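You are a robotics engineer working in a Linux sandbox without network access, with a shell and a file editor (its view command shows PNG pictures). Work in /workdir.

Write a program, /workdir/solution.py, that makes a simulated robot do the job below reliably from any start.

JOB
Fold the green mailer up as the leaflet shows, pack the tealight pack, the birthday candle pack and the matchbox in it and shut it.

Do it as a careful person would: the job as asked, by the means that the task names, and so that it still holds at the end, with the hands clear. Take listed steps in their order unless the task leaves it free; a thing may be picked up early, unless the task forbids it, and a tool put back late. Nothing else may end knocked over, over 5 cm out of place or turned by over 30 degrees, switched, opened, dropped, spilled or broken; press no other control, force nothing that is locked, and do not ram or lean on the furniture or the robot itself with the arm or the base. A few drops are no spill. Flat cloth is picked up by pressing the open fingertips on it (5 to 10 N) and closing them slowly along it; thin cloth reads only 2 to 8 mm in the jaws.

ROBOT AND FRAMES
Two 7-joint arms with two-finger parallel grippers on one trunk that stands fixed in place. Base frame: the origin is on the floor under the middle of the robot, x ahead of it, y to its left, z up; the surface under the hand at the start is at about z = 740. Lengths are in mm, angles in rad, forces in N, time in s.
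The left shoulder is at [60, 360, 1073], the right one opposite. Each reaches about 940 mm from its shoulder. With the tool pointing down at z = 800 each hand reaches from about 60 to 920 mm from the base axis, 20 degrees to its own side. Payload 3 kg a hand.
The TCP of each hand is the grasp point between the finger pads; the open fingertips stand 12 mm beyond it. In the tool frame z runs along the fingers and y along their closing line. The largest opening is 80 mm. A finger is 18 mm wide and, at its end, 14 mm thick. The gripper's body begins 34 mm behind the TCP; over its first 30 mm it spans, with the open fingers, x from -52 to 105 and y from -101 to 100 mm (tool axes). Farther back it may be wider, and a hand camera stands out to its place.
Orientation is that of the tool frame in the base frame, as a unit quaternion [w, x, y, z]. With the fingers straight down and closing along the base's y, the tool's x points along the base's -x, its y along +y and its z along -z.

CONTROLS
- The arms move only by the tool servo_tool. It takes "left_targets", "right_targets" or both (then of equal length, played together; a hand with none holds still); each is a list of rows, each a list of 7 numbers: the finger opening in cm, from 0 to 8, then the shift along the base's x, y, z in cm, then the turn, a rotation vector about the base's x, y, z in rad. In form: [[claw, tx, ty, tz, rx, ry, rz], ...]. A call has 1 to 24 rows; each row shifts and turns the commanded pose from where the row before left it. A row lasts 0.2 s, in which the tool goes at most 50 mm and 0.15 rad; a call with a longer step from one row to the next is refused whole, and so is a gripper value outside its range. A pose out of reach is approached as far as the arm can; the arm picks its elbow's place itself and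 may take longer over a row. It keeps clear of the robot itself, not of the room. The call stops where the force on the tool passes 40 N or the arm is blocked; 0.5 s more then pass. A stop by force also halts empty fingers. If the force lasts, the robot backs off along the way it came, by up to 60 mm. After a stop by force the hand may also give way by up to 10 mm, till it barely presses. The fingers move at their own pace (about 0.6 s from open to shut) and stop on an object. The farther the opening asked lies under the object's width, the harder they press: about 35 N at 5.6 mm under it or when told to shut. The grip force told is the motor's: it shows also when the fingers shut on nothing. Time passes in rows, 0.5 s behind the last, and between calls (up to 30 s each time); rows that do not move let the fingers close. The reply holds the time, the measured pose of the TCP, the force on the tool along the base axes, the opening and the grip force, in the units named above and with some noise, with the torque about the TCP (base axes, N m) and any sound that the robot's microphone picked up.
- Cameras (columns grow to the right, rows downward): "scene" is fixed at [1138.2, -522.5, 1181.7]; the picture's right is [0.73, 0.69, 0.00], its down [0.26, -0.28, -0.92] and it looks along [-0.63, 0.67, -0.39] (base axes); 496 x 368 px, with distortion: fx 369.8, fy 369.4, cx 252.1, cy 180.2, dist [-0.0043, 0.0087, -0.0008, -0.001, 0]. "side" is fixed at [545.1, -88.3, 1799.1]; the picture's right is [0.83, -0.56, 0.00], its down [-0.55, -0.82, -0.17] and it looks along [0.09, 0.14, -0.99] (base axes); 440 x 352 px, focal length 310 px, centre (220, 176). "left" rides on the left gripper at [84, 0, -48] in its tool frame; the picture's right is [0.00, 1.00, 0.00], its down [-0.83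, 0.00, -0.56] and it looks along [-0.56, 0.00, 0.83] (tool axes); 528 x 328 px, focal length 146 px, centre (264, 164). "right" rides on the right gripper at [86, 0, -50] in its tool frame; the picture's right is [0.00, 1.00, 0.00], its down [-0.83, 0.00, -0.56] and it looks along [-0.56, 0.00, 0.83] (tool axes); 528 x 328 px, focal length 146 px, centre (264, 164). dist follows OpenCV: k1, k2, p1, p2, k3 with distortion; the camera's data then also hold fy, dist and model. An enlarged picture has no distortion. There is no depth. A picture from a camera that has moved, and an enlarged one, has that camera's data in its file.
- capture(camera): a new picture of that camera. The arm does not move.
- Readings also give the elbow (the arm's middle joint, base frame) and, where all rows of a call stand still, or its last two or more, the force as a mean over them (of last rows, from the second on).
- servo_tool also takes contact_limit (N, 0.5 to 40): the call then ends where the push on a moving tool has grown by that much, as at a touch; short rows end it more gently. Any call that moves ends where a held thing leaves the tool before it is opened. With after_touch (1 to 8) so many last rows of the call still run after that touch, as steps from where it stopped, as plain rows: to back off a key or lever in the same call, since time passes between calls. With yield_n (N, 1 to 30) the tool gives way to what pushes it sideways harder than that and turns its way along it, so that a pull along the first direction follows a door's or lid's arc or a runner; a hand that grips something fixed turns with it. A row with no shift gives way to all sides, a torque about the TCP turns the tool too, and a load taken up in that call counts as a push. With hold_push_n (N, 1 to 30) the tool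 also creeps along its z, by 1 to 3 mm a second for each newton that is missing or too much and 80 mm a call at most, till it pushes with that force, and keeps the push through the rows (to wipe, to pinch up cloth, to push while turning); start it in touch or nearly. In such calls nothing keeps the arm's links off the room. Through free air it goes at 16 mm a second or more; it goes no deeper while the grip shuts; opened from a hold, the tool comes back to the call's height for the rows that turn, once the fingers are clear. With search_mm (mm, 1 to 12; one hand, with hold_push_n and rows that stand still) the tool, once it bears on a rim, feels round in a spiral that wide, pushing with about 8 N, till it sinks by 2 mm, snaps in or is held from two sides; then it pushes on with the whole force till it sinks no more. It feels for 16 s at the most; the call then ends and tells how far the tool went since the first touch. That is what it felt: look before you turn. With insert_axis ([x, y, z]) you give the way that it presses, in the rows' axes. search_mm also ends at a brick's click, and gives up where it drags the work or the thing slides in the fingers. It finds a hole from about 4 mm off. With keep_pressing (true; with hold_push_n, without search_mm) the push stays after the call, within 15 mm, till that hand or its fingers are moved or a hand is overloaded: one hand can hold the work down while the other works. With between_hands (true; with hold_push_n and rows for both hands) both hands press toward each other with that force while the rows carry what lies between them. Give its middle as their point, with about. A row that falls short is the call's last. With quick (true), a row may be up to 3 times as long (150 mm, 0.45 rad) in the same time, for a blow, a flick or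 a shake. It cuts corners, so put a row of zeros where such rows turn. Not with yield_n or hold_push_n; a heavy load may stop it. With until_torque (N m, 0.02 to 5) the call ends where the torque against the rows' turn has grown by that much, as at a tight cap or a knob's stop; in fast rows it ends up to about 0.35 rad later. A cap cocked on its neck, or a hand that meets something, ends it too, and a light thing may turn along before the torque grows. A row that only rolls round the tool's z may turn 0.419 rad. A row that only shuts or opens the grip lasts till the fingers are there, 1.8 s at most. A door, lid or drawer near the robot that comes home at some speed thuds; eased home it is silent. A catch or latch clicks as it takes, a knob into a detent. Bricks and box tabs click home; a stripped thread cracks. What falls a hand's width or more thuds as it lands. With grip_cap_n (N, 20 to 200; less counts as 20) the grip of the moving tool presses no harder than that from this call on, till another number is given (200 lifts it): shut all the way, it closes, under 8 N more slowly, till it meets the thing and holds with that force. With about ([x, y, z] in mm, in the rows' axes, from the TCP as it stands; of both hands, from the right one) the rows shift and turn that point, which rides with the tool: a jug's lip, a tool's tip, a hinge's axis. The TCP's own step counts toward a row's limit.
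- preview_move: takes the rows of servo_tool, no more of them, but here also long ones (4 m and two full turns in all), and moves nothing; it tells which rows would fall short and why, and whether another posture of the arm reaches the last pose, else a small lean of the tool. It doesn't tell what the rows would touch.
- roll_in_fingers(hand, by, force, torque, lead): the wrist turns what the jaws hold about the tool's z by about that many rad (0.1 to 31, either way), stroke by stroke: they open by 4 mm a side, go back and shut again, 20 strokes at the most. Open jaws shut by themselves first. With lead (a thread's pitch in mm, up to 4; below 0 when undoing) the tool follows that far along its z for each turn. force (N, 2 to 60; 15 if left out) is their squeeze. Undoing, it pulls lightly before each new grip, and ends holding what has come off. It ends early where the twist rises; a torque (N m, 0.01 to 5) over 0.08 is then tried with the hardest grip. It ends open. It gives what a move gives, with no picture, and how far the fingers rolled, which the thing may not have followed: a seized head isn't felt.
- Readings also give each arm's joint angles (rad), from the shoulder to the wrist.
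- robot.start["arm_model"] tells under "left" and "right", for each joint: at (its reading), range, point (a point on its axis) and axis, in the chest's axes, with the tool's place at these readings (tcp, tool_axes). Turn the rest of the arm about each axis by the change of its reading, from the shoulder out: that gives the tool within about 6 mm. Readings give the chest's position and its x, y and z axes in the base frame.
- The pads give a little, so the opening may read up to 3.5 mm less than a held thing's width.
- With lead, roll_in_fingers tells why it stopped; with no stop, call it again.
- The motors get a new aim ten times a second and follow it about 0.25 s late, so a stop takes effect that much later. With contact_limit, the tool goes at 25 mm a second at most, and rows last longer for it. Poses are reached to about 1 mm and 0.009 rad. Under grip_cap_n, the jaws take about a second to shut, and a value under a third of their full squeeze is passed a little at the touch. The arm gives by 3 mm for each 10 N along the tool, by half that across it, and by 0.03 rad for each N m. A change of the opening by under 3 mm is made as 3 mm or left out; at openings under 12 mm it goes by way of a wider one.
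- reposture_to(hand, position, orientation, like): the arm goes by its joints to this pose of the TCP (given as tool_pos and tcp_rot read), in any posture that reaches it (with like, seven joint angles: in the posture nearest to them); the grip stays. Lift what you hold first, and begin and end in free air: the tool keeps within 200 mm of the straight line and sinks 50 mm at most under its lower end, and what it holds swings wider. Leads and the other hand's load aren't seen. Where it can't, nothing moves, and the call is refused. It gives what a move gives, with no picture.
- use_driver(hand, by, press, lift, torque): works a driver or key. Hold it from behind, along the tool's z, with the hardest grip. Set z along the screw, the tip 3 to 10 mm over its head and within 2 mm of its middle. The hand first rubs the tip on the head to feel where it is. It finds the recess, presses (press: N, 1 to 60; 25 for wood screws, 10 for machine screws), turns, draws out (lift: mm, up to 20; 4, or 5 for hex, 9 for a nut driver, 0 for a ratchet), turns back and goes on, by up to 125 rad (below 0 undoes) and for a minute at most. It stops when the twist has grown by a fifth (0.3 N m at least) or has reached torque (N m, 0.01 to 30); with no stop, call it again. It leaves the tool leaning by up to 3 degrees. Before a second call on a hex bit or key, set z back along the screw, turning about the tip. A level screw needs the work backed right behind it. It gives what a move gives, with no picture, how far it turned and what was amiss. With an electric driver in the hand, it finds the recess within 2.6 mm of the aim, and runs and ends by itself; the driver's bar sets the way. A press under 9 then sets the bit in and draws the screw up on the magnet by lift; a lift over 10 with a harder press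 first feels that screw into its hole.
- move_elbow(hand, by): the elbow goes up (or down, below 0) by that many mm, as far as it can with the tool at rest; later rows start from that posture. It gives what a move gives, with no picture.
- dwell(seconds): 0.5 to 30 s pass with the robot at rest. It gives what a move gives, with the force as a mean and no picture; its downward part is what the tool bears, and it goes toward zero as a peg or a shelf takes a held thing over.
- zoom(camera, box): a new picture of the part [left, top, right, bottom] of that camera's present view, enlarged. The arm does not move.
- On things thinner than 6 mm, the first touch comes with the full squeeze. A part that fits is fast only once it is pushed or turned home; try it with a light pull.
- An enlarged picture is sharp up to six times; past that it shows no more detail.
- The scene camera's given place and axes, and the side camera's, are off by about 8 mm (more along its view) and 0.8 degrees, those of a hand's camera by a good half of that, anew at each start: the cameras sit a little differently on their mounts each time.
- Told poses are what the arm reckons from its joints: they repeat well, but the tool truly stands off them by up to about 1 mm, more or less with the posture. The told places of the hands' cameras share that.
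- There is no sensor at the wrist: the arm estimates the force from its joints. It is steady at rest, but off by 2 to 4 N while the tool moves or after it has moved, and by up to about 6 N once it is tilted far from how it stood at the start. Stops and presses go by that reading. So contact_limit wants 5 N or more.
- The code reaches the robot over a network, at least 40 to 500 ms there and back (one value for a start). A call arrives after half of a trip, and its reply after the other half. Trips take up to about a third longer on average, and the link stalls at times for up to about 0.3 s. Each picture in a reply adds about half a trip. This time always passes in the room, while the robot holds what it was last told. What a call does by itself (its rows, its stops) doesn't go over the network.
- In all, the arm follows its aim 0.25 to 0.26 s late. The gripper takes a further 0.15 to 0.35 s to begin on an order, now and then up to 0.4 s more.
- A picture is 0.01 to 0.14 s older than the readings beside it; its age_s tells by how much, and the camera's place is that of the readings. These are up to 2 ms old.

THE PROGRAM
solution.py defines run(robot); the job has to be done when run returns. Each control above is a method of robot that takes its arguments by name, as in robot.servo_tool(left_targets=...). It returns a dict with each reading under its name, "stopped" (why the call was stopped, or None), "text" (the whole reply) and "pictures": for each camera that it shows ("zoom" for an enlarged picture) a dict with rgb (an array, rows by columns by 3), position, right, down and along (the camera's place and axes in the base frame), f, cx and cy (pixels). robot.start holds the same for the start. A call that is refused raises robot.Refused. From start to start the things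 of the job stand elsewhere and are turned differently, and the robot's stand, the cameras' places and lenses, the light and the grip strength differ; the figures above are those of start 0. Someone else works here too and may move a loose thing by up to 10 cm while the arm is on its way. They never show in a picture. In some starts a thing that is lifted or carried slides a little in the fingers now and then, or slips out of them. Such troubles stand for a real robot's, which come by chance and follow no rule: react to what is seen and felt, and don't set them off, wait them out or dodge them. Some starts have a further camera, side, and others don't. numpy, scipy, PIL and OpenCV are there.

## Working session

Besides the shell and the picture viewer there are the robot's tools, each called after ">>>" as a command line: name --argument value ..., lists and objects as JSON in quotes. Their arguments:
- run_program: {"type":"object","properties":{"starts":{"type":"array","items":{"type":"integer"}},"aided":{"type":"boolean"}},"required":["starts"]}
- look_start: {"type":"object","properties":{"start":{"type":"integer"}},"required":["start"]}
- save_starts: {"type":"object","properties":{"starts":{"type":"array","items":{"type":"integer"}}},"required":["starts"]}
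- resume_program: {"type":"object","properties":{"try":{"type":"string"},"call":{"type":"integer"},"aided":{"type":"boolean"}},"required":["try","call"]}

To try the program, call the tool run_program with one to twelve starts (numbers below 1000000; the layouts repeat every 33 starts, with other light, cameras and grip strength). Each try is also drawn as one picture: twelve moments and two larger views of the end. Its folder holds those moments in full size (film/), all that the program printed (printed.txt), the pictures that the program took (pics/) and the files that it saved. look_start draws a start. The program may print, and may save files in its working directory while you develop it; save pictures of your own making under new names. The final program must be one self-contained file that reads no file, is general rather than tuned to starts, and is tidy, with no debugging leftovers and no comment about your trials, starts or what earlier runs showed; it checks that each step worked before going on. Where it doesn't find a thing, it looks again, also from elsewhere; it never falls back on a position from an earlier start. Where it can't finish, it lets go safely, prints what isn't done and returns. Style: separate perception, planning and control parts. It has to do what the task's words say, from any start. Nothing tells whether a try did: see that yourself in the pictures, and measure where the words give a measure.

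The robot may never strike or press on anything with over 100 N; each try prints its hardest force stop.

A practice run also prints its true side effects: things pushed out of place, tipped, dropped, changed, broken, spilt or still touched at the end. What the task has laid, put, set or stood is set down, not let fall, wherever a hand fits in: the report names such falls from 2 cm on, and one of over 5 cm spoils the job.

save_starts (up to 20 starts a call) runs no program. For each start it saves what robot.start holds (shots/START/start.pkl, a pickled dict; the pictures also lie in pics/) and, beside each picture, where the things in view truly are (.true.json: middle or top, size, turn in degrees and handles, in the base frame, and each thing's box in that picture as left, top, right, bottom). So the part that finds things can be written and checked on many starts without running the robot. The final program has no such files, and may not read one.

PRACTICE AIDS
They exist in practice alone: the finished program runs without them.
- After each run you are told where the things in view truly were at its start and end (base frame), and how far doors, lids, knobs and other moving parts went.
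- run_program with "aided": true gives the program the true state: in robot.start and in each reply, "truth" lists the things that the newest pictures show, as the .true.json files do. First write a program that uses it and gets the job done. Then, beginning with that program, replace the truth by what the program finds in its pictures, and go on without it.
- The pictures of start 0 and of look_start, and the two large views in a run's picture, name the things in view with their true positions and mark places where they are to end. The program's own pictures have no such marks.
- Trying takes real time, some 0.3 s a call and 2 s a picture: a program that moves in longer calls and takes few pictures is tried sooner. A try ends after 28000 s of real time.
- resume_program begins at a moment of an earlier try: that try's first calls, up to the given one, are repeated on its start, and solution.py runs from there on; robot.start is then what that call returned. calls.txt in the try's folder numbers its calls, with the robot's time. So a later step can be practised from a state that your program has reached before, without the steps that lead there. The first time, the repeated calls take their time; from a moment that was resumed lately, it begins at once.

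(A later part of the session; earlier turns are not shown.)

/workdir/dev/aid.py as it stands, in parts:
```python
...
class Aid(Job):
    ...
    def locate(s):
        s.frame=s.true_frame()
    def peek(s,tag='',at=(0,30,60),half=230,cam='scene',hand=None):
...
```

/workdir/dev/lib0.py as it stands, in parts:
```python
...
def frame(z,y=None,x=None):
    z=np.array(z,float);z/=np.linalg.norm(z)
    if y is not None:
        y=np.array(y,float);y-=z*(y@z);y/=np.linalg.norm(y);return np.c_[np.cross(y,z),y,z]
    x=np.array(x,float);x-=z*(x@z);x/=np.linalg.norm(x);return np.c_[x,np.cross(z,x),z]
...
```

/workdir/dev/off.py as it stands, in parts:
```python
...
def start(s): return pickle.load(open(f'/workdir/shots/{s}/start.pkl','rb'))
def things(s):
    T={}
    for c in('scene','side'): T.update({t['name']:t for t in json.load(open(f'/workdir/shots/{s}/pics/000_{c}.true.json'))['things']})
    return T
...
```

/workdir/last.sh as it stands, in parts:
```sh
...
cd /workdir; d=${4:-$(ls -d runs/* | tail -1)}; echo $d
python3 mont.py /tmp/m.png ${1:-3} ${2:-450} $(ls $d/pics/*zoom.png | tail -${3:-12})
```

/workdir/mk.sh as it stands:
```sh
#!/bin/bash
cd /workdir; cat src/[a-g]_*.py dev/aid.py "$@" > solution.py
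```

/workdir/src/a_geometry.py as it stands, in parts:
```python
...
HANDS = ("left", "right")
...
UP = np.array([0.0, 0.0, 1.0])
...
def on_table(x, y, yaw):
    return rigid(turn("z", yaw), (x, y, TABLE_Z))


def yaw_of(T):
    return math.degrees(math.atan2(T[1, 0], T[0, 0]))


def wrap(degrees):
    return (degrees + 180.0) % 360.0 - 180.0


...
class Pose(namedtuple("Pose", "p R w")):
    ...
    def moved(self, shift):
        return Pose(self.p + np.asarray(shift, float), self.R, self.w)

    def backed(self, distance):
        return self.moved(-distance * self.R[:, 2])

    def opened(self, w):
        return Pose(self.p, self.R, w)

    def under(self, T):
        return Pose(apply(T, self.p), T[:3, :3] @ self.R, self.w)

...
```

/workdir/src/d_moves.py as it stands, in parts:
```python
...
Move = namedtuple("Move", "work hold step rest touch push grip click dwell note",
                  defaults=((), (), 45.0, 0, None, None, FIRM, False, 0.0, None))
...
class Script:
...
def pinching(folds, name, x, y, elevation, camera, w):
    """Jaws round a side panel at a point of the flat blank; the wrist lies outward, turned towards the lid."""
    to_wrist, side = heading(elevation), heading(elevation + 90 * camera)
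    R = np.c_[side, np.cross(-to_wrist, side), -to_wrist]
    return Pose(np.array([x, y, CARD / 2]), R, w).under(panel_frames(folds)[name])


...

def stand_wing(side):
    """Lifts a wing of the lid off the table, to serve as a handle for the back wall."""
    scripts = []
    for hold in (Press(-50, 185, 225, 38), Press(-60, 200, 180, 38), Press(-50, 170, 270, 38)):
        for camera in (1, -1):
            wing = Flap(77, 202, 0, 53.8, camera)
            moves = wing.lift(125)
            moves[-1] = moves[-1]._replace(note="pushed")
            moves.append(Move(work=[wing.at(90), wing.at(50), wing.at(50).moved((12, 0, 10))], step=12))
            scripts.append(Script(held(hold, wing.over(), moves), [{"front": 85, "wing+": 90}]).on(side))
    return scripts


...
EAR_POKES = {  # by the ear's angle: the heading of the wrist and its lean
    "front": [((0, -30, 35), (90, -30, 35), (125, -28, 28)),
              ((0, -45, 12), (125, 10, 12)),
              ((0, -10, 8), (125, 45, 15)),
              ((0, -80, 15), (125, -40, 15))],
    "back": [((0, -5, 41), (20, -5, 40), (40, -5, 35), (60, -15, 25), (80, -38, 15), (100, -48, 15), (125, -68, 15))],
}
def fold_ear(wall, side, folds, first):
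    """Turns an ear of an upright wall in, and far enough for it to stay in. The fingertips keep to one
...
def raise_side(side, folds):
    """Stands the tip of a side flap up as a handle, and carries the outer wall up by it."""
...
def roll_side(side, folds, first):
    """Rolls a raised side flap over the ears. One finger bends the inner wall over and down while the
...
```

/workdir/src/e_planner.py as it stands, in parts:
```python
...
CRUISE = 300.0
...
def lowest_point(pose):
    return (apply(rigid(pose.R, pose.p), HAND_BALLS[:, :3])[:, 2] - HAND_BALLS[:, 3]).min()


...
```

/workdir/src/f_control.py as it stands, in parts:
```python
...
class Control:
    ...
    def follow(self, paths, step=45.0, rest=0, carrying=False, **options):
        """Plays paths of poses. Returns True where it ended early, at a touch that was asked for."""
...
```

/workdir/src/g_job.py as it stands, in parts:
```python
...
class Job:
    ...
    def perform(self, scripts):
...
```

```bash
cd /workdir; cat src/b_arm.py src/e_planner.py
```

```text
# ---------------------------------------------------------- model of an arm

TIP = 12.0
FINGER = 14.0
HAND_BALLS = np.array(
    [(0, y, z, r) for y in (-76, -38, 0, 38, 76) for z, r in ((-56, 27), (-80, 31))]
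    + [(-34, 0, -52, 22), (-34, 0, -70, 22), (94, 0, -62, 22), (58, 0, -80, 22), (0, 0, -125, 48), (0, 0, -165, 48)]
    + [(0, y, -16, 20) for y in (-45, 0, 45)], float)


class Arm:
    """Kinematics of one arm, for many postures at once, and balls that cover it."""

    def __init__(self, start, hand):
        model = start["arm_model"][hand]
        chest = rigid(np.array(start["chest axes"], float).T, start["chest position"])
        self.rest = np.array(model["at"], float)
        self.low, self.high = np.array(model["range"], float).T
        self.point = apply(chest, model["point"])
        self.axis = np.array([unit(chest[:3, :3] @ a) for a in model["axis"]])
        axes = Rotation.from_matrix(np.array(model["tool_axes"], float).T).as_matrix()
        self.tool = chest @ rigid(axes, model["tcp"])
        self.cross = np.array([np.cross(np.eye(3), a) for a in self.axis])
        self.sign = 1 if hand == "right" else -1
        balls = self.cover()
        self.link = np.array([b[0] for b in balls])
        self.centre = np.array([b[1] for b in balls])
        self.radius = np.array([b[2] for b in balls], float)

    def cover(self):
        shoulder, elbow, wrist = self.point[1], self.point[3], self.point[5]
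        fore = self.axis[4] * np.sign(self.axis[4] @ (wrist - elbow))
        side, across = self.axis[5] * self.sign, np.cross(fore, self.axis[5])
        z = self.tool[:3, 2]
        flange = self.tool[:3, 3] - 207 * z
        balls = [(0, shoulder - UP * t, 85) for t in (0, 120, 240)]
        balls += [(2, shoulder + unit(self.point[2] - shoulder) * t, 70) for t in (100, 200, 280)]
        balls += [(3, elbow + self.axis[3] * t, 66) for t in (-55, 0, 55)]
        balls += [(4, wrist - fore * t + side * y, r) for t, y, r in (
            (330, 0, 60), (280, 0, 60), (230, 0, 60), (180, 25, 58), (135, 58, 50), (90, 85, 42), (55, 92, 40), (0, 55, 56))]
        balls += [(4, wrist + 20 * d + 100 * side, 35) for d in (fore, -fore, across, -across)]
        balls += [(5, wrist + unit(flange - wrist) * t + side * y, 56) for t, y in ((0, 5), (0, -35), (44, -25))]
        balls += [(5, flange + z * t, 50) for t in (-38, 0)]
        fittings = [(-46, -46 * self.sign, -122, 32), (0, 60 * self.sign, -112, 18), (0, 90 * self.sign, -112, 18)]
        return balls + [(6, apply(self.tool, b[:3]), b[3]) for b in list(HAND_BALLS) + fittings]

    def links(self, q):
        d = (np.atleast_2d(q) - self.rest)[:, :, None, None]
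        steps = np.zeros(d.shape[:2] + (4, 4))
        steps[..., :3, :3] = np.eye(3) + np.sin(d) * self.cross + (1 - np.cos(d)) * (self.cross @ self.cross)
        steps[..., :3, 3] = self.point - np.einsum("njab,jb->nja", steps[..., :3, :3], self.point)
        steps[..., 3, 3] = 1
        for j in range(1, 7):
            steps[:, j] = steps[:, j - 1] @ steps[:, j]
        return steps

    def pose(self, q, w=0.0):
        T = self.links(q)[0, 6] @ self.tool
        return Pose(T[:3, 3], T[:3, :3], w)

    def balls(self, q):
        T = self.links(q)[:, self.link]
        return np.einsum("nkab,kb->nka", T[..., :3, :3], self.centre) + T[..., :3, 3]

    def solve(self, q, pose, rounds):
        """Moves the postures q to a pose by least joint motion, as the robot's controller does."""
        for i in range(rounds + 1):
            T = self.links(q)
            tool = T[:, 6] @ self.tool
            error = np.c_[(pose.p - tool[:, :3, 3]) / 300,
                          Rotation.from_matrix(pose.R @ tool[:, :3, :3].transpose(0, 2, 1)).as_rotvec()]
            size = np.linalg.norm(error, axis=1)
            if i == rounds or size.max() < 1e-3:
                return q, size < 0.01
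            axis = np.einsum("njab,jb->nja", T[..., :3, :3], self.axis)
            point = np.einsum("njab,jb->nja", T[..., :3, :3], self.point) + T[..., :3, 3]
            J = np.concatenate([np.cross(axis, tool[:, None, :3, 3] - point) / 300, axis], 2)
            error *= np.minimum(1, 0.4 / np.maximum(size, 1e-9))[:, None]
            weights = np.linalg.solve(J.transpose(0, 2, 1) @ J + 1e-3 * np.eye(6), error[..., None])
            q = np.clip(q + (J @ weights)[..., 0], self.low, self.high)

    def postures(self, pose):
        """Distinct postures with the elbow up that reach a pose."""
        offset = pose.p - self.point[0]
        bearing = math.atan2(offset[1], offset[0]) * self.axis[0][2]
        seeds = np.array([(bearing + swing, 0.3, -swing, 1.9, twist, 1.1, spin)
                          for swing in np.linspace(-1.5, 1.5, 7) for twist in (-1.4, 0, 1.4)
                          for spin in (-2.8, -0.8, 1.2)])
        q, reached = self.solve(seeds, pose, 30)
        found = []
        for posture in q[reached]:
            if all(np.abs(posture - other).max() > 0.2 for other in found):
                found.append(posture)
        return np.array(found).reshape(-1, 7)

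    def freedom(self, q):
        """Distance of each posture from the joints' limits and from the stretched elbow."""
        return np.minimum(np.minimum(q - self.low, (self.high - q) * [1, 1, 1, 2.5, 1, 1, 1]).min(-1), q[..., 3] - 0.65)

    def own_gap(self, balls):
        near, far = self.link == 6, (self.link <= 3) | ((self.link == 4) & (self.radius >= 58))
        return gap(balls[..., near, :], self.radius[near], balls[..., far, :], self.radius[far])


def gap(centres_a, radii_a, centres_b, radii_b):
    """Least distance between two sets of balls; leading axes are kept."""
    squares = ((centres_a ** 2).sum(-1)[..., :, None] + (centres_b ** 2).sum(-1)[..., None, :]
               - 2 * centres_a @ np.swapaxes(centres_b, -1, -2))
    return (np.sqrt(np.maximum(squares, 0)) - radii_a[:, None] - radii_b).min((-1, -2))


# --------------------------------------------------------- planning: the arms

CRUISE = 300.0
JOINT_STRIDE = np.array([0.9, 0.9, 1.2, 0.9, 1.6, 1.4, 2.8])
Plan = namedtuple("Plan", "script hands postures score")


def lowest_point(pose):
    return (apply(rigid(pose.R, pose.p), HAND_BALLS[:, :3])[:, 2] - HAND_BALLS[:, 3]).min()


def cruising(pose):
    """The pose lifted, in the mailer frame, over all that stands on the table."""
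    return pose.moved(UP * max(0.0, CRUISE - lowest_point(pose)))


class Planner:
    """Chooses among the variants of a step, and finds the hands, postures and routes for it."""

    def __init__(self, start):
        self.arms = {hand: Arm(start, hand) for hand in HANDS}
        self.obstacles = np.zeros((0, 3))
        self.parks = {hand: self.park_postures(hand) for hand in HANDS}

    def park_postures(self, hand):
        arm = self.arms[hand]
        outward = -arm.sign * arm.axis[0][2]
        return [np.array([outward * swing, lean, 0, elbow, 0, math.pi - elbow - lean, -0.8])
                for swing, lean, elbow in ((0.35, -0.6, 2.2), (0.0, -0.9, 2.2), (0.9, -0.4, 2.0))]

    def tracks(self, hand, path, card):
        """The joint paths on which this arm can follow the poses, best first, with their scores."""
        arm = self.arms[hand]
        q = arm.postures(path[len(path) // 2])
        for pose in path[len(path) // 2::-1]:
            if len(q):
                q, reached = arm.solve(q, pose, 4)
                q = q[reached]
        history = np.zeros((len(q), 0, 7))
        for pose in path:
            if len(q):
                q, reached = arm.solve(q, pose, 4)
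                keep = reached & (arm.freedom(q) > 0.06)
                q, history = q[keep], np.concatenate([history, q[:, None]], 1)[keep]
        if not len(q):
            return None
        balls = arm.balls(history[:, ::2].reshape(-1, 7)).reshape(len(q), -1, len(arm.link), 3)
        links = (arm.link >= 2) & (arm.link < 6)
        room = np.minimum((balls[:, :, links, 2] - arm.radius[links]).min((1, 2)) - TABLE_Z - 20,
                          arm.own_gap(balls).min(1) + 15)
        room = np.minimum(room, gap(balls[:, :, links], arm.radius[links], card, np.zeros(len(card))).min(1) + 10)
        if len(self.obstacles):
            moving = arm.link >= 2
            room = np.minimum(room, gap(balls[:, :, moving], arm.radius[moving], self.obstacles,
                                        np.zeros(len(self.obstacles))).min(1))
        speed = np.abs(np.diff(history, axis=1)).max((1, 2))
        score = np.minimum.reduce([arm.freedom(history).min(1) / 0.3, room / 30, (0.9 - speed) / 0.5])
        order = np.argsort(-score)[:12]
        return history[order], balls[order], score[order]

    def assess(self, script, frame, hands, now):
        """The best plan for a script with this hand for each role, or None."""
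        paths = subdivide({role: [pose.under(frame) for pose in path] for role, path in script.sketch().items()}, 60, 0.25)
        card = apply(frame, script.card_points())
        found = {}
        for role, path in paths.items():
            found[role] = self.tracks(hands[role], [script.sketch()[role][0].under(frame)] + path, card)
            if found[role] is None:
                return None
        roles = list(found)
        score = found[roles[0]][2]
        effort = [np.abs(found[role][0][:, 0] - now[hands[role]]).max(1) + np.abs(found[role][0][:, 0, 2]) for role in roles]
        if len(roles) == 2:
            a, b = (found[role] for role in roles)
            arm_a, arm_b = (self.arms[hands[role]] for role in roles)
            apart = np.array([self.arms_gap(arm_a, one, arm_b, b[1]).min(1) for one in a[1]])
            score = np.minimum(np.minimum(score[:, None], b[2]), apart / 30)
            effort = [effort[0][:, None] + effort[1]]
        merit = np.minimum(score, 1.0) + 0.05 * np.minimum(score, 2.0) - 0.015 * effort[0]
        best = np.unravel_index(np.argmax(merit), merit.shape)
        postures = {hands[role]: found[role][0][i] for role, i in zip(roles, best)}
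        return Plan(script, hands, postures, float(merit[best]) - script.penalty)

    @staticmethod
    def arms_gap(arm_a, balls_a, arm_b, balls_b):
        """Least distance of the arms; the scripts themselves keep the two grippers apart."""
        links_a, links_b = arm_a.link < 6, arm_b.link < 6
        return np.minimum(gap(balls_a[..., links_a, :], arm_a.radius[links_a], balls_b, arm_b.radius),
                          gap(balls_a, arm_a.radius, balls_b[..., links_b, :], arm_b.radius[links_b]))

    def choose(self, scripts, frame, now, enough=0.9):
        """The best plan among the scripts and both ways of sharing the roles."""
        best = None
        for script in scripts:
            for order in (HANDS, HANDS[::-1]):
                plan = self.assess(script, frame, dict(zip(("work", "hold"), order)), now)
                if plan and (best is None or plan.score > best.score):
                    best = plan
            if best and best.score > enough:
                break
        return best if best and best.score + best.script.penalty > 0.0 else None

    def hop(self, hand, origin, target, other_q):
        """Postures that lead from one to another over all that is on the table and past the other arm, or None."""
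        arm, other = self.arms[hand], self.arms[HANDS[hand == "left"]]
        moving = arm.link >= 3

        def heights(balls):
            return (balls[:, moving, 2] - arm.radius[moving]).min(1) - TABLE_Z

        if np.abs(target - origin).max() < 0.02:
            return []
        fewest = math.ceil((np.abs(target - origin) / JOINT_STRIDE).max()) + 1
        for count in (fewest, fewest + 1, fewest + 4):
            stops = np.linspace(origin, target, count)
            for _ in range(4):
                stops[1:-1, 3] -= np.maximum(CRUISE + 20 - heights(arm.balls(stops))[1:-1], 0) / 450
            balls = arm.balls(np.vstack([np.linspace(a, b, 8) for a, b in zip(stops, stops[1:])]))
            checks = ((heights(balls), CRUISE - 25), (arm.own_gap(balls), 0),
                      (gap(balls, arm.radius, other.balls(other_q), other.radius), 30))
            free = [values.min() > min(wanted, values[0] - 3, values[-1] - 3) for values, wanted in checks]
            if free[0]:
                return list(stops[1:]) if all(free) and arm.freedom(stops[1:]).min() > 0.02 else None
        return None

    def route(self, now, goal):
        """Joint moves, one arm at a time, from the postures now to the goal's."""
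        stops = {hand: [now[hand], goal[hand]] + self.parks[hand] for hand in HANDS}
        ways = {(0, 0): []}
        queue = [(0, 0)]
        for state in queue:
            if (1, 1) in ways:
                return ways[1, 1]
            for k, hand in enumerate(HANDS):
                other_q = stops[HANDS[1 - k]][state[1 - k]]
                for i, q in enumerate(stops[hand]):
                    after = (i, state[1]) if k == 0 else (state[0], i)
                    if after in ways or not self.apart(hand, q, other_q, after == (1, 1)):
                        continue
                    hop = self.hop(hand, stops[hand][state[k]], q, other_q)
                    if hop is not None:
                        ways[after] = ways[state] + [(hand, q) for q in hop]
                        queue.append(after)
        raise Failure("no free way for the arms")

    def apart(self, hand, q, other_q, planned):
        arm, other = self.arms[hand], self.arms[HANDS[hand == "left"]]
        return planned or gap(arm.balls(q), arm.radius, other.balls(other_q), other.radius)[0] > 30

    def clear_of(self, hand, plan, now):
        """A resting posture for the arm that has no part in a plan."""
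        arm, busy = self.arms[hand], HANDS[hand == "left"]
        balls = self.arms[busy].balls(plan.postures[busy])
        choices = [now[hand]] + self.parks[hand]
        gaps = [gap(balls, self.arms[busy].radius, arm.balls(q), arm.radius).min() for q in choices]
        return choices[int(np.argmax(np.minimum(gaps, 80)))]
```

```bash
cd /workdir; cat src/f_control.py src/g_job.py dev/aid.py dev/off.py
```

```text
# ------------------------------------------------------------------ control

ROWS_PER_CALL = 24
ROW_TURN = 0.14


class Control:
    """Turns paths of poses into the robot's calls and keeps track of the hands' aims."""

    def __init__(self, robot):
        self.robot = robot
        self.readings = robot.start
        self.aim = {hand: self.measured(hand) for hand in HANDS}
        self.grip, self.caps = FIRM, dict.fromkeys(HANDS, FIRM)
        self.clicks = 0

    def measured(self, hand):
        w, x, y, z = self.readings[hand + "_tcp_rot"]
        return Pose(np.array(self.readings[hand + "_tool_pos"], float),
                    Rotation.from_quat([x, y, z, w]).as_matrix(), float(self.readings[hand + "_width"]))

    def joints(self):
        return {hand: np.array(self.readings[hand + "_joint angles"], float) for hand in HANDS}

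    def force(self, hand):
        return np.array(self.readings[hand + "_ft_force"], float)

    def call(self, name, **arguments):
        try:
            reply = getattr(self.robot, name)(**arguments)
        except self.robot.Refused as refusal:
            raise Failure(f"{name} was refused: {refusal}") from refusal
        if "left_tool_pos" in reply:
            self.readings = reply
        self.clicks += str(reply.get("heard")).count("click")
        return reply

    def resync(self, hands):
        for hand in hands:
            self.aim[hand] = self.measured(hand).opened(self.aim[hand].w)

    def follow(self, paths, step=45.0, rest=0, carrying=False, **options):
        """Plays paths of poses. Returns True where it ended early, at a touch that was asked for."""
        steps = subdivide({hand: [self.aim[hand]] + list(path) for hand, path in paths.items()}, step, ROW_TURN)
        steps = {hand: path + path[-1:] * rest for hand, path in steps.items()}
        interruptions = 0
        while any(steps.values()):
            stopped = self.servo({hand: self.rows(hand, path[:ROWS_PER_CALL]) for hand, path in steps.items()}, **options)
            if not stopped:
                steps = {hand: path[ROWS_PER_CALL:] for hand, path in steps.items()}
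                continue
            if "as much as was asked" in stopped:
                self.resync(paths)
                return True
            aims = dict(self.aim)
            self.resync(HANDS)
            interruptions += 1
            if carrying or "left the tool" not in stopped or interruptions > 4:
                raise Failure("a move was stopped: " + stopped)
            # Card that springs from between the fingers is no loss: both hands take up their aims again.
            row = re.search(r"row (\d+)", stopped)
            done = int(row.group(1)) - 1 if row else 0
            remaining = {hand: steps[hand][done:] if hand in steps else [aims[hand]] for hand in HANDS}
            steps = subdivide({hand: [self.aim[hand]] + path for hand, path in remaining.items()}, step, ROW_TURN)
        for hand in paths:
            if self.measured(hand).steps_to(self.aim[hand], 16, 0.1) > 1:
                self.resync([hand])
                raise Failure(f"the {hand} hand fell short of its aim")
        return False

    def press(self, hand, w, newtons, rest, until_click=False):
        """Presses along the tool with a steady force, with the jaws at the opening w."""
        clicks = self.clicks
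        for _ in range(4 if until_click else 1):
            stopped = self.servo({hand: [[w / 10, 0, 0, 0, 0, 0, 0]] * (rest + 1)}, hold_push_n=newtons, keep_pressing=True)
            self.aim[hand] = self.measured(hand).opened(w)
            if stopped and "left the tool" not in stopped:
                raise Failure("a press was stopped: " + stopped)
            if self.clicks > clicks:
                break

    def servo(self, rows, **options):
        if any(self.caps[hand] != self.grip for hand in rows):
            options["grip_cap_n"] = self.grip
            self.caps.update(dict.fromkeys(rows, self.grip))
        return self.call("servo_tool", **{hand + "_targets": r for hand, r in rows.items()}, **options)["stopped"]

    def rows(self, hand, poses):
        rows = []
        for pose in poses:
            vector = Rotation.from_matrix(pose.R @ self.aim[hand].R.T).as_rotvec()
            rows.append([float(v) for v in (pose.w / 10, *(pose.p - self.aim[hand].p) / 10, *vector)])
            self.aim[hand] = pose
        return rows

    def dwell(self, seconds):
        self.call("dwell", seconds=seconds)

    def go_by_joints(self, hand, pose, q):
        x, y, z, w = Rotation.from_matrix(pose.R).as_quat()
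        reply = self.call("reposture_to", hand=hand, position=pose.p.tolist(),
                          orientation=[float(v) for v in (w, x, y, z)], like=q.tolist())
        self.resync([hand])
        if reply["stopped"]:
            raise Failure("a change of posture was stopped: " + reply["stopped"])

    def picture(self, camera, box=None):
        if box is None:
            return self.call("capture", camera=camera)["pictures"][camera]
        return self.call("zoom", camera=camera, box=[int(v) for v in box])["pictures"]["zoom"]


# ------------------------------------------------------------------ the job

class Job:
    def __init__(self, robot):
        self.control = Control(robot)
        self.planner = Planner(robot.start)
        self.frame = np.eye(4)

    def travel(self, goal):
        for hand, q in self.planner.route(self.control.joints(), goal):
            self.control.go_by_joints(hand, self.planner.arms[hand].pose(q), q)

    def perform(self, scripts):
        now = self.control.joints()
        plan = self.planner.choose(scripts, self.frame, now)
        if plan is None:
            raise Failure("the arms cannot reach")
        goal = {hand: plan.postures[hand][0] if hand in plan.postures else self.planner.clear_of(hand, plan, now)
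                for hand in HANDS}
        self.travel(goal)
        self.play(plan)

    def play(self, plan):
        sketch = plan.script.sketch()

        def follow(paths, **options):
            paths = {plan.hands[role]: [pose.under(self.frame) for pose in path] for role, path in paths.items() if path}
            return self.control.follow(paths, **options)

        follow({role: path[:1] for role, path in sketch.items()}, rest=2)
        for move in plan.script.moves:
            options = {"contact_limit": move.touch} if move.touch else {}
            self.control.grip = move.grip
            if move.push:
                self.control.press(plan.hands["work"], move.work[0].w, move.push, move.rest, move.click)
            else:
                follow({"work": move.work, "hold": move.hold}, step=move.step, rest=move.rest, **options)
            if move.dwell:
                self.control.dwell(move.dwell)
            self.after(plan, move)
        follow({role: path[-1:] for role, path in sketch.items()})

    def after(self, plan, move):
        pass


# ---- dev only
np.set_printoptions(precision=1,suppress=True,linewidth=200)
TN={'back wall':'back','front wall':'front','left back ear':'back_ear-','right back ear':'back_ear+','left front ear':'front_ear-','right front ear':'front_ear+','left outer wall':'outer-','right outer wall':'outer+','left wall top':'top-','right wall top':'top+','left inner wall':'inner-','right inner wall':'inner+','lid':'lid','left lid wing':'wing-','right lid wing':'wing+','tuck flap':'tuck'}
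PIV={'back':(0,59),'front':(0,-59),'outer+':(88.3,0),'outer-':(-88.3,0)}
def proj0(pic,P):
    d=np.array(P,float)-np.array(pic['position']);z=d@np.array(pic['along'])
    return np.array([pic['cx']+pic['f']*(d@np.array(pic['right']))/z,pic['cy']+pic['f']*(d@np.array(pic['down']))/z])
class Aid(Job):
    def __init__(s,robot):
        super().__init__(robot);s.T={};s.cams={};s.tfolds={};s.take(robot.start);s.calls=0;s.handview=False;s.verbose=False
        c=s.control.call
        def call(name,**a):
            r=c(name,**a);s.calls+=1;s.take(r)
            if r.get('stopped') and 'as much as' not in r['stopped']: print('STOP',r['stopped'][:100])
            for k in r:
                if 'hear' in k or (k not in('text','pictures','truth') and isinstance(r[k],str) and re.search('click|thud|crack',r[k])): print('    ',k,str(r[k])[:150])
            return r
        s.control.call=call
        ch=s.planner.choose
        def choose(scripts,frame,now,**k):
            import time;t=time.time();p=ch(scripts,frame,now,**k)
            print('plan',None if p is None else (scripts.index(p.script),p.hands,round(p.score,2)),'%.1fs'%(time.time()-t));return p
        s.planner.choose=choose
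    def take(s,r):
        s.now={t['name'].replace('green mailer ',''):t for t in r.get('truth',[]) or []};s.T.update(s.now)
        for k,t in s.now.items():
            if k in TN: s.tfolds[TN[k]]=t['now']
    def true_frame(s):
        T={}
        for cam in('scene','side'):
            try: s.control.picture(cam);T.update(s.now)
            except Failure: pass
        m=T['green mailer'];A=[(0,0)];B=[m['centre'][:2]];w=[1]
        for k,t in T.items():
            if TN.get(k) in PIV: A.append(PIV[TN[k]]);B.append(t['pivot'][:2])
        A,B=np.array(A,float),np.array(B,float)
        f=lambda v:np.r_[(apply(on_table(*v),at_height(A,0))[:,:2]-B).ravel(),v[2]-m['yaw']]
        v=optimize.least_squares(f,[*m['centre'][:2],m['yaw']]).x
        return on_table(*v)
    def locate(s):
        s.frame=s.true_frame()
    def peek(s,tag='',at=(0,30,60),half=230,cam='scene',hand=None):
        if cam not in s.cams: s.cams[cam]=s.control.picture(cam)
        pic=s.cams[cam];P=apply(s.frame,at);u=proj0(pic,P);k=half*pic['f']/((P-pic['position'])@pic['along']);H,W=pic['rgb'].shape[:2]
        if hand: s.control.picture(hand,[100,30,428,274])
        else: s.control.picture(cam,[max(0,u[0]-k),max(0,u[1]-k*.74),min(W,u[0]+k),min(H,u[1]+k*.74)])
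        seen=dict(s.now)
        try: s.control.picture('side');seen.update(s.now)
        except Failure: pass
        s.now=seen
        if 'lid' in seen and 'back wall' not in seen and 'green mailer' in s.T:
            m=s.T['green mailer'];P=apply(np.linalg.inv(on_table(*m['centre'][:2],m['yaw'])),seen['lid']['pivot'])
            s.tfolds['back']=math.degrees(math.atan2(P[2]-1.5,P[1]-59));s.T['back wall']=seen['back wall']={'now':s.tfolds['back']}
        m=s.T['green mailer'];inv=np.linalg.inv(s.frame)
        ab=lambda n:n.replace('front_ear','fe').replace('back_ear','be')
        print('#%d'%s.calls,tag,'|',' '.join('%s=%.0f%s'%(ab(TN[k]),t['now'],'' if k in s.now else '?') for k,t in s.T.items() if k in TN and abs(t['now'])>.5),'| box',apply(inv,m['centre']),'%.0f'%wrap(m['yaw']-yaw_of(s.frame)),m['tilt'],'|',*['%s%s'%(h[0],inv[:3,:3]@s.control.force(h)) for h in HANDS],'w',*[s.control.readings[h+'_width'] for h in HANDS])
    def after(s,plan,move):
        if move.note: s.peek(move.note,hand=plan.hands['work'] if s.handview else None)
def run(robot):
    j=Aid(robot)
    try: main(j)
    except Failure as e: print('FAILURE',e);j.peek('failed')
# offline tools
import glob,pickle,json,time
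for _f in sorted(glob.glob('/workdir/src/[a-g]_*.py')): exec(compile(open(_f).read(),_f,'exec'))
np.set_printoptions(precision=1,suppress=True,linewidth=200)
rot=turn
_g=open('/workdir/dev/geo.py').read();exec(_g[:_g.index('# panel:')]);exec(_g[_g.index('def draw'):])
def start(s): return pickle.load(open(f'/workdir/shots/{s}/start.pkl','rb'))
def things(s):
    T={}
    for c in('scene','side'): T.update({t['name']:t for t in json.load(open(f'/workdir/shots/{s}/pics/000_{c}.true.json'))['things']})
    return T
def tframe(s):
    m=things(s)['green mailer'];return on_table(*m['centre'][:2],m['yaw'])
def HB(P):
    B=hand_boxes(max(P.w,0));S=np.diag([1.,-1,1])
    for k in('nose','plug'): c,A,h=B[k];B[k+'2']=(S@c,S@A@S,h)
    return place(B,P.R,P.p)
FINE={n:at_height(np.vstack([along_outline(p.outline,3),within_outline(p.outline,5)]),1.5) for n,p in PANELS.items()}
def cardgap(P,folds,skip=()):
    A=HB(P);best={}
    for n,T in panel_frames(folds).items():
        pts=apply(T,FINE[n])
        for k,b in A.items():
            if k in skip: continue
            d=sd(b,pts).min()-1.5
            if d<best.get(n,(1e9,))[0]: best[n]=(round(float(d),1),k)
    return sorted([(v[0],n,v[1]) for n,v in best.items()])[:3]
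def check(script):
    S=script.sketch();low=min(lowest(HB(P)) for path in S.values() for P in path)
    hh=min(clear(HB(a),HB(b)) for a,b in list(zip(S['work'],S['hold']))[::2]) if 'hold' in S else None
    print('lowest',low,'hands',hh)
def survey(make,starts=range(20)):
    out=[];t=time.time()
    for s in starts:
        st=start(s);pl=Planner(st);now={h:np.array(st[h+'_joint angles']) for h in HANDS};sc=make()
        p=pl.choose(sc,tframe(s),now)
        out.append('%d:%s'%(s,'-' if p is None else '%d%s%.1f'%(sc.index(p.script),p.hands['work'][0],p.score)))
    print(' '.join(out),'%.1fs each'%((time.time()-t)/len(out)))
def explain(pl,p,frame):
    card=apply(frame,p.script.card_points());B={}
    for h,H in p.postures.items():
        a=pl.arms[h];b=a.balls(H);B[h]=b;L=(a.link>=2)&(a.link<6)
        print(h,'q0',H[0].round(1).tolist(),'free %.2f'%a.freedom(H).min(),'table %.0f'%((b[:,L,2]-a.radius[L]).min()-740),'own %.0f'%a.own_gap(b).min(),'card %.0f'%gap(b[:,L],a.radius[L],card,np.zeros(len(card))).min(),'speed %.2f'%np.abs(np.diff(H,axis=0)).max())
    if len(B)==2: print('apart %.0f'%pl.arms_gap(pl.arms['left'],B['left'],pl.arms['right'],B['right']).min(),'score %.2f'%p.score)
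def show(make,s,frame=None):
    st=start(s);pl=Planner(st);now={h:np.array(st[h+'_joint angles']) for h in HANDS};frame=tframe(s) if frame is None else frame
    p=pl.choose(make,frame,now)
    if p: explain(pl,p,frame)
    else: print('none')
def why(script,frame,s=0):
    pl=Planner(start(s));sk=script.sketch()
    paths=subdivide({r:[p.under(frame) for p in path] for r,path in sk.items()},60,.25)
    for role,path in paths.items():
        path=[sk[role][0].under(frame)]+path
        for h in HANDS:
            a=pl.arms[h];o=''
            for P in path[::2]:
                q=a.postures(P);o+='.' if not len(q) else str(int(np.clip(a.freedom(q).max()*10,0,9)))
            t=pl.tracks(h,path,apply(frame,script.card_points()))
            print(role,h[0],o,None if t is None else round(t[2][0],2))
def fmap(make,poses,s=0):
    st=start(s);pl=Planner(st);now={h:np.array(st[h+'_joint angles']) for h in HANDS};sc=make();out=[]
    for v in poses:
        p=pl.choose(sc,on_table(*v),now);out.append('  -  ' if p is None else '%d%s%.1f'%(sc.index(p.script),p.hands['work'][0],p.score))
    return ' '.join(out)
def why2(script,v,order,s=0):
    st=start(s);pl=Planner(st);now={h:np.array(st[h+'_joint angles']) for h in HANDS}
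    p=pl.assess(script,on_table(*v),dict(zip(('work','hold'),order)),now)
    if p: explain(pl,p,on_table(*v))
    else: why(script,on_table(*v),s)
```

```bash
cd /workdir; cat dev/x5.py | head -40; cat dev/x6.py | head -30; python3 - <<'E'
exec(open('dev/off.py').read())
T=things(0)
for k,t in T.items():
    if 'green mailer ' in k: continue
    print(k,t)
E
```

```text
def main(j):
    j.locate();c=j.control
    def show(t):
        c.picture('right');print(t,apply(np.linalg.inv(j.frame),c.measured('right').p),{k:j.tfolds.get(k) for k in('outer+','top+','inner+','front','back')},j.frame[:3,:3].T@c.force('right'),c.readings['right_width'],c.readings['right_finger_force'],apply(np.linalg.inv(j.frame),j.T['green mailer']['centre']))
    for w,n,rest in((34,4,10),(20,4,4),(0,4,10),(0,14,10),(0,20,10),(0,25,22),(0,28,22),(14,20,20)):
        c.press("right",[w],n,rest,grip_cap_n=20);show((w,n))
    P=c.aim['right']
    c.follow({'right':[P.moved(UP*5).opened(24)]},rest=3);show('open')
    c.follow({'right':[P.moved(UP*60).opened(24)]},step=10);j.peek('up');c.dwell(30);j.peek('waited')
def main(j):
    j.locate();c=j.control;c.aim['left']=c.aim['left'].moved(-UP*0)
    flap=Flap(160,0,0,62,1);W=flap.lift(95)[1].work
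    for i,P in enumerate(W[:15]):
        c.follow({'right':[P.under(j.frame)]},step=3.5)
        c.picture('right');print(i,apply(np.linalg.inv(j.frame),c.measured('right').p)-P.p,P.p,{k:j.tfolds.get(k) for k in('outer+','top+','inner+')},j.T['green mailer']['tilt'],j.frame[:3,:3].T@c.force('right'),j.frame[:3,:3].T@c.force('left'))
green mailer {'name': 'green mailer', 'centre': [518.0, 186.0, 741.0], 'size': [176.0, 118.0, 3.0], 'yaw': -23.0, 'tilt': 0, 'foot_top_z': [740.0, 743.0], 'box': [144, 146, 199, 189]}
tealight pack {'name': 'tealight pack', 'centre': [647.0, -114.0, 749.0], 'size': [82.0, 42.0, 19.0], 'yaw': 82.0, 'tilt': 0, 'foot_top_z': [740.0, 759.0], 'box': [240, 204, 261, 231]}
birthday candle pack {'name': 'birthday candle pack', 'centre': [774.0, -51.0, 748.0], 'size': [95.0, 40.0, 17.0], 'yaw': -132.0, 'tilt': 0, 'foot_top_z': [740.0, 757.0], 'box': [263, 168, 278, 196]}
matchbox {'name': 'matchbox', 'centre': [760.0, 27.0, 748.0], 'size': [53.0, 36.0, 16.0], 'yaw': -127.0, 'tilt': 0, 'foot_top_z': [740.0, 756.0], 'box': [248, 158, 260, 174]}
```

```bash
cd /workdir; python3 - <<'E'
exec(open('dev/off.py').read())
# rectified top views of the side camera
tiles=[]
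for s in range(20):
    st=start(s);p=st['pictures']['side']
    xs=np.arange(1150,50,-3.);ys=np.arange(750,-650,-3.)
    X,Y=np.meshgrid(xs,ys,indexing='ij');P=np.stack([X,Y,np.full_like(X,740)],-1)-np.array(p['position'])
    z=P@np.array(p['along']);u=p['cx']+p['f']*(P@np.array(p['right']))/z;v=p['cy']+p['f']*(P@np.array(p['down']))/z
    im=cv2.remap(np.ascontiguousarray(p['rgb']),u.astype('f4'),v.astype('f4'),cv2.INTER_LINEAR)
    for (x,y) in((600,100),(560,0),(480,-170)): cv2.circle(im,(int((750-y)/3),int((1150-x)/3)),3,(255,0,0),-1)
    cv2.putText(im,str(s),(5,25),0,.9,(255,0,255),2);tiles.append(im)
M=np.vstack([np.hstack(tiles[i:i+4]) for i in range(0,20,4)])
cv2.imwrite('/tmp/m.png',M[...,::-1]);print(M.shape)
E
```

```text
(1835, 1868, 3)
```

View /tmp/m.png

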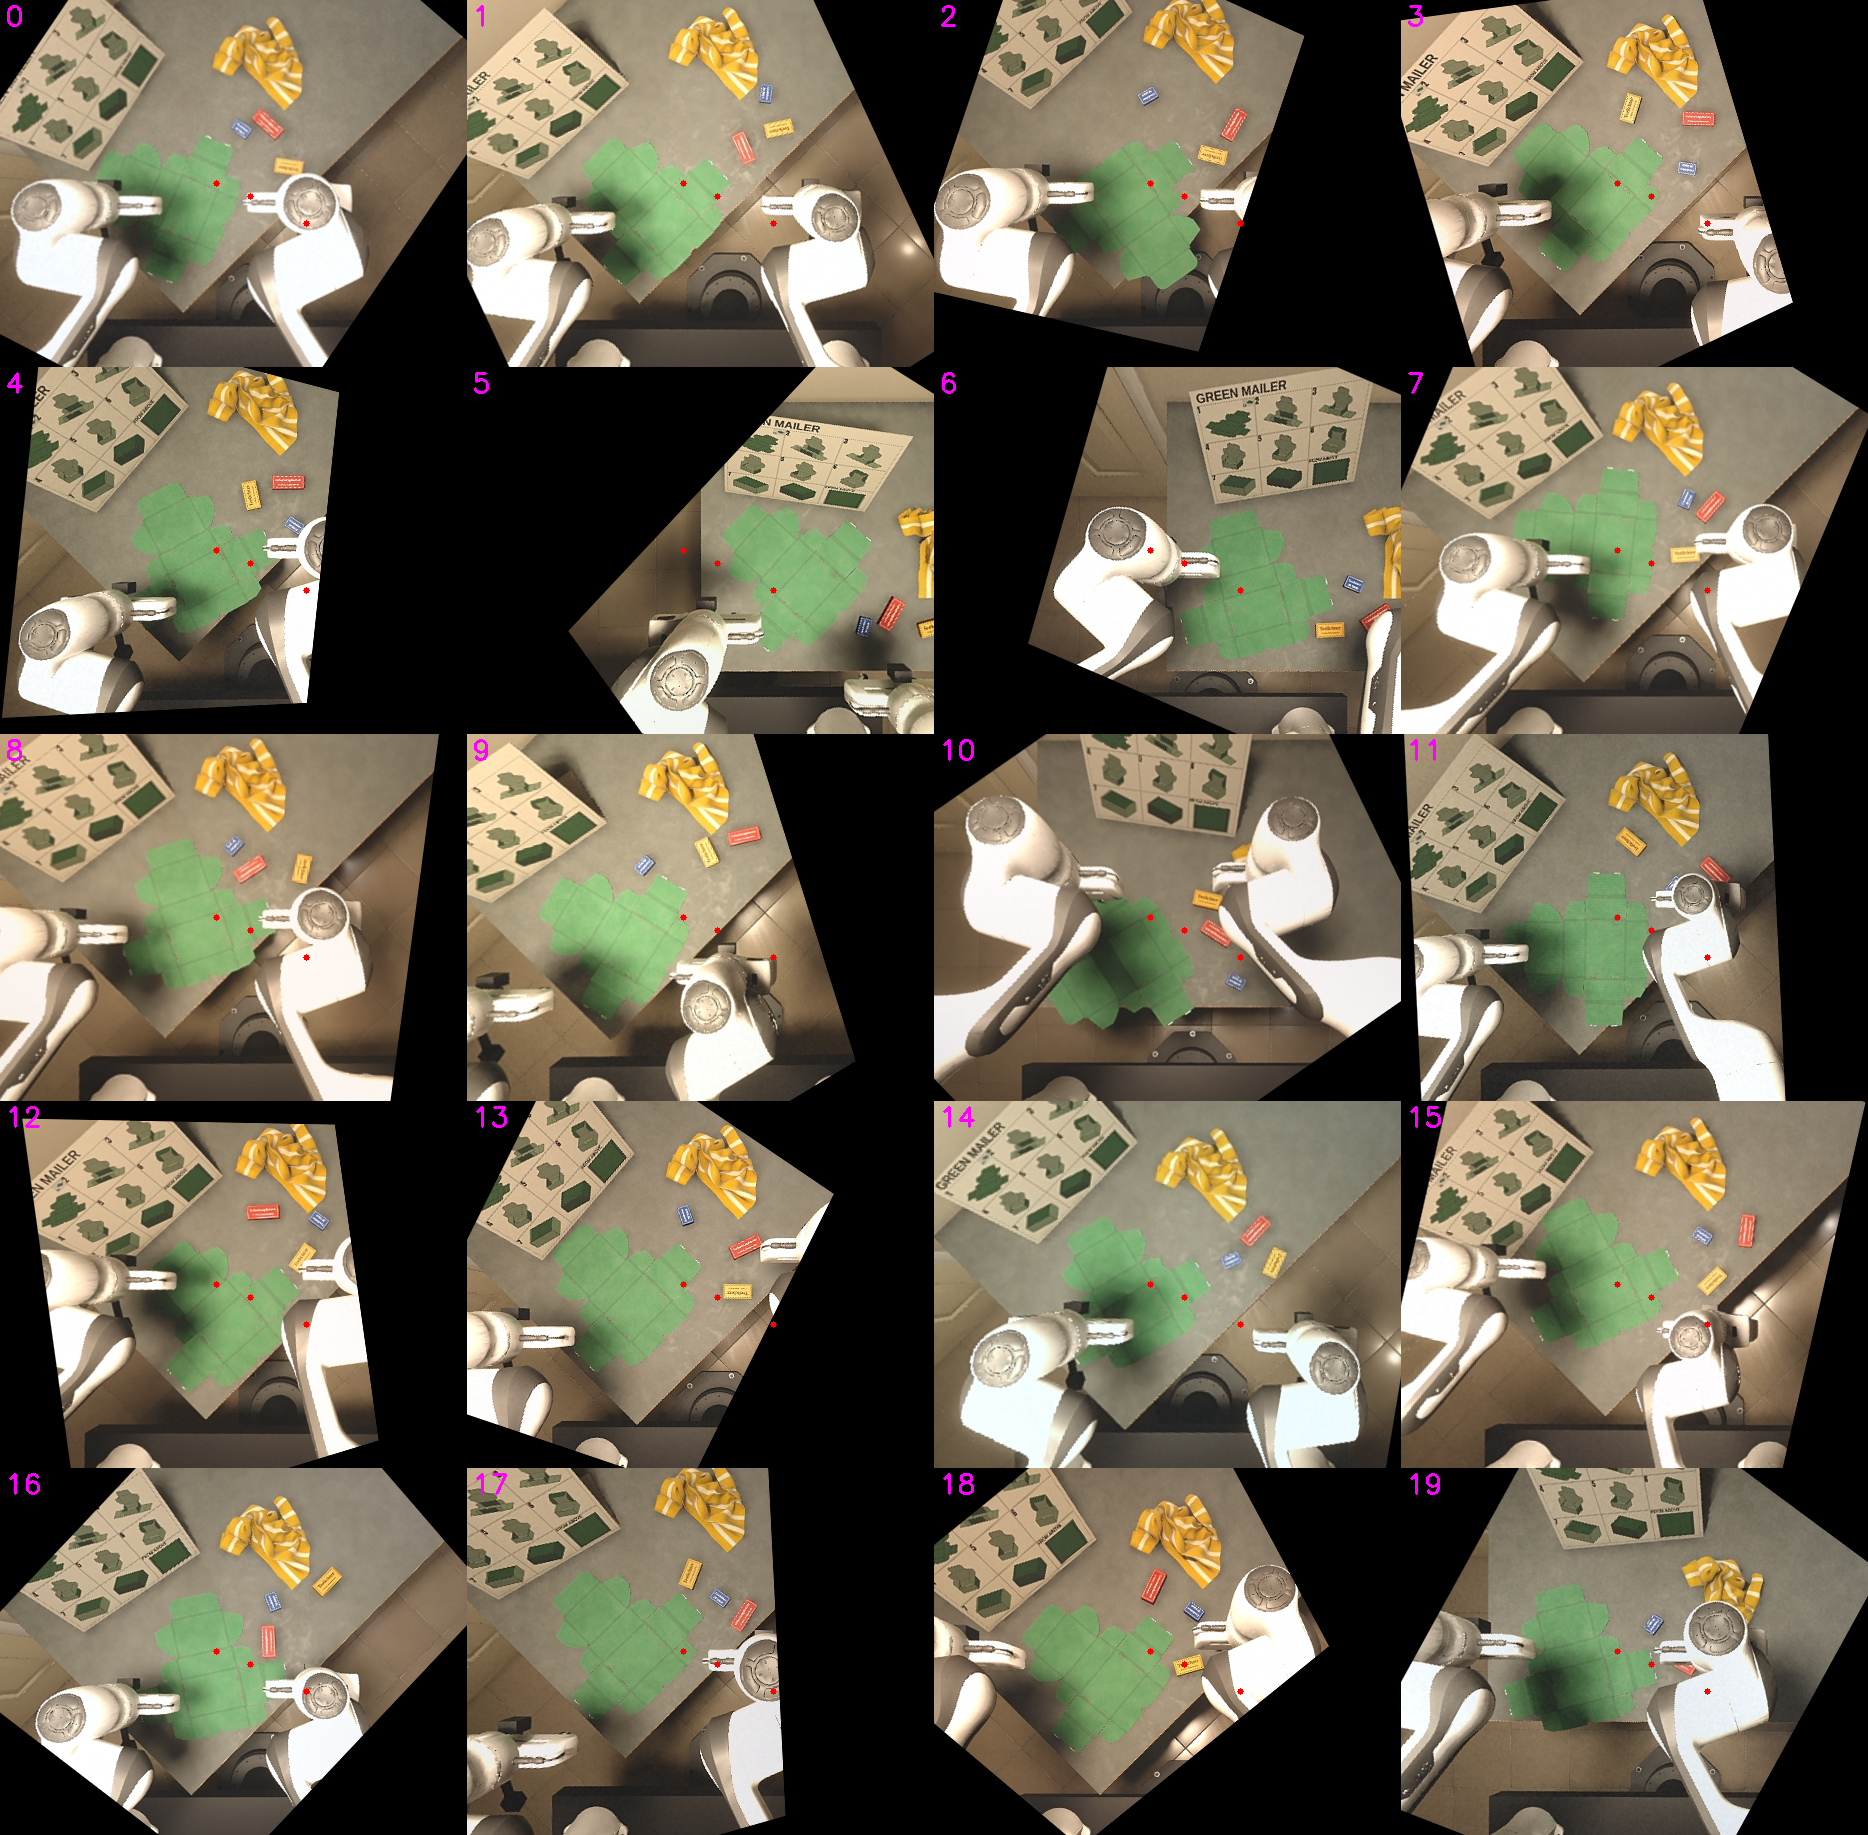

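```bash
cd /workdir; python3 - <<'E'
import re
s=open('src/d_moves.py').read()
s=s.replace('''    "front": [((0, -30, 35), (90, -30, 35), (125, -28, 28)),
              ((0, -45, 12), (125, 10, 12)),
              ((0, -10, 8), (125, 45, 15)),
              ((0, -80, 15), (125, -40, 15))],
''','''    "front": [((0, -30, 35), (90, -30, 35), (125, -28, 28))],
''')
s=s.replace('''def stand_wing(side):''','''def slide(folds, way):
    """Takes the mailer by its front wall and slides it through the places of way, given in its own frame."""
    scripts = []
    for x, lean in ((30, 0), (-30, 0), (30, -25), (-30, 25)):
        for camera in (1, -1):
            grip = pinching(folds, "front", x, -112, 270 - lean, camera, 0.0)
            last = grip.under(way[-1])
            moves = [Move(work=[grip.opened(40).backed(45)]), Move(work=[grip.opened(40)], step=12), Move(work=[grip], rest=4),
                     Move(work=[grip.under(place) for place in way], step=12, rest=2, note="slid"),
                     Move(work=[last.opened(40)], rest=3), Move(work=[last.opened(40).backed(45)], step=15)]
            scripts.append(Script(moves, [folds]))
    return scripts


def stand_wing(side):''')
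open('src/d_moves.py','w').write(s)
s=open('dev/aid.py').read()
s=s.replace('''    def after(s''','''    def move_to(s,x,y,yaw):
        a=np.array([*s.frame[:2,3],yaw_of(s.frame)]);d=np.array([x,y,a[2]+wrap(yaw-a[2])])-a;inv=np.linalg.inv(s.frame)
        s.perform(slide(s.tfolds,[inv@on_table(*(a+d*t)) for t in np.linspace(0,1,9)[1:]]));s.locate();print('now at',s.frame[:2,3],'%.1f'%yaw_of(s.frame))
    def after(s''')
open('dev/aid.py','w').write(s)
E
tail -3 runs/061_start8/calls.txt
cat > dev/x7.py <<'E'
def main(j):
    j.locate();c=j.control;j.tfolds.update(front=88,back=88)
    P=c.aim['left'];c.follow({'left':[P.moved(UP*3).opened(40)]},rest=3);c.follow({'left':[P.opened(40).backed(35).moved(UP*15)]},step=15)
    c.follow({h:[c.aim[h].moved(UP*max(0,CRUISE+740-lowest_point(c.aim[h])))] for h in HANDS})
    j.locate();j.peek('start');j.move_to(600,80,-80)
    for wall in('front','back'):
        j.perform(fold_ear(wall,'-',j.tfolds,False));j.peek(wall+' ear');j.locate()
    j.perform(raise_side('-',j.tfolds));j.peek('raised');j.locate()
    j.perform(roll_side('-',j.tfolds,False));j.peek('rolled')
E
./mk.sh dev/x7.py
```

```text
203 429.0 s dwell
204 429.2 s zoom
205 429.7 s capture
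```

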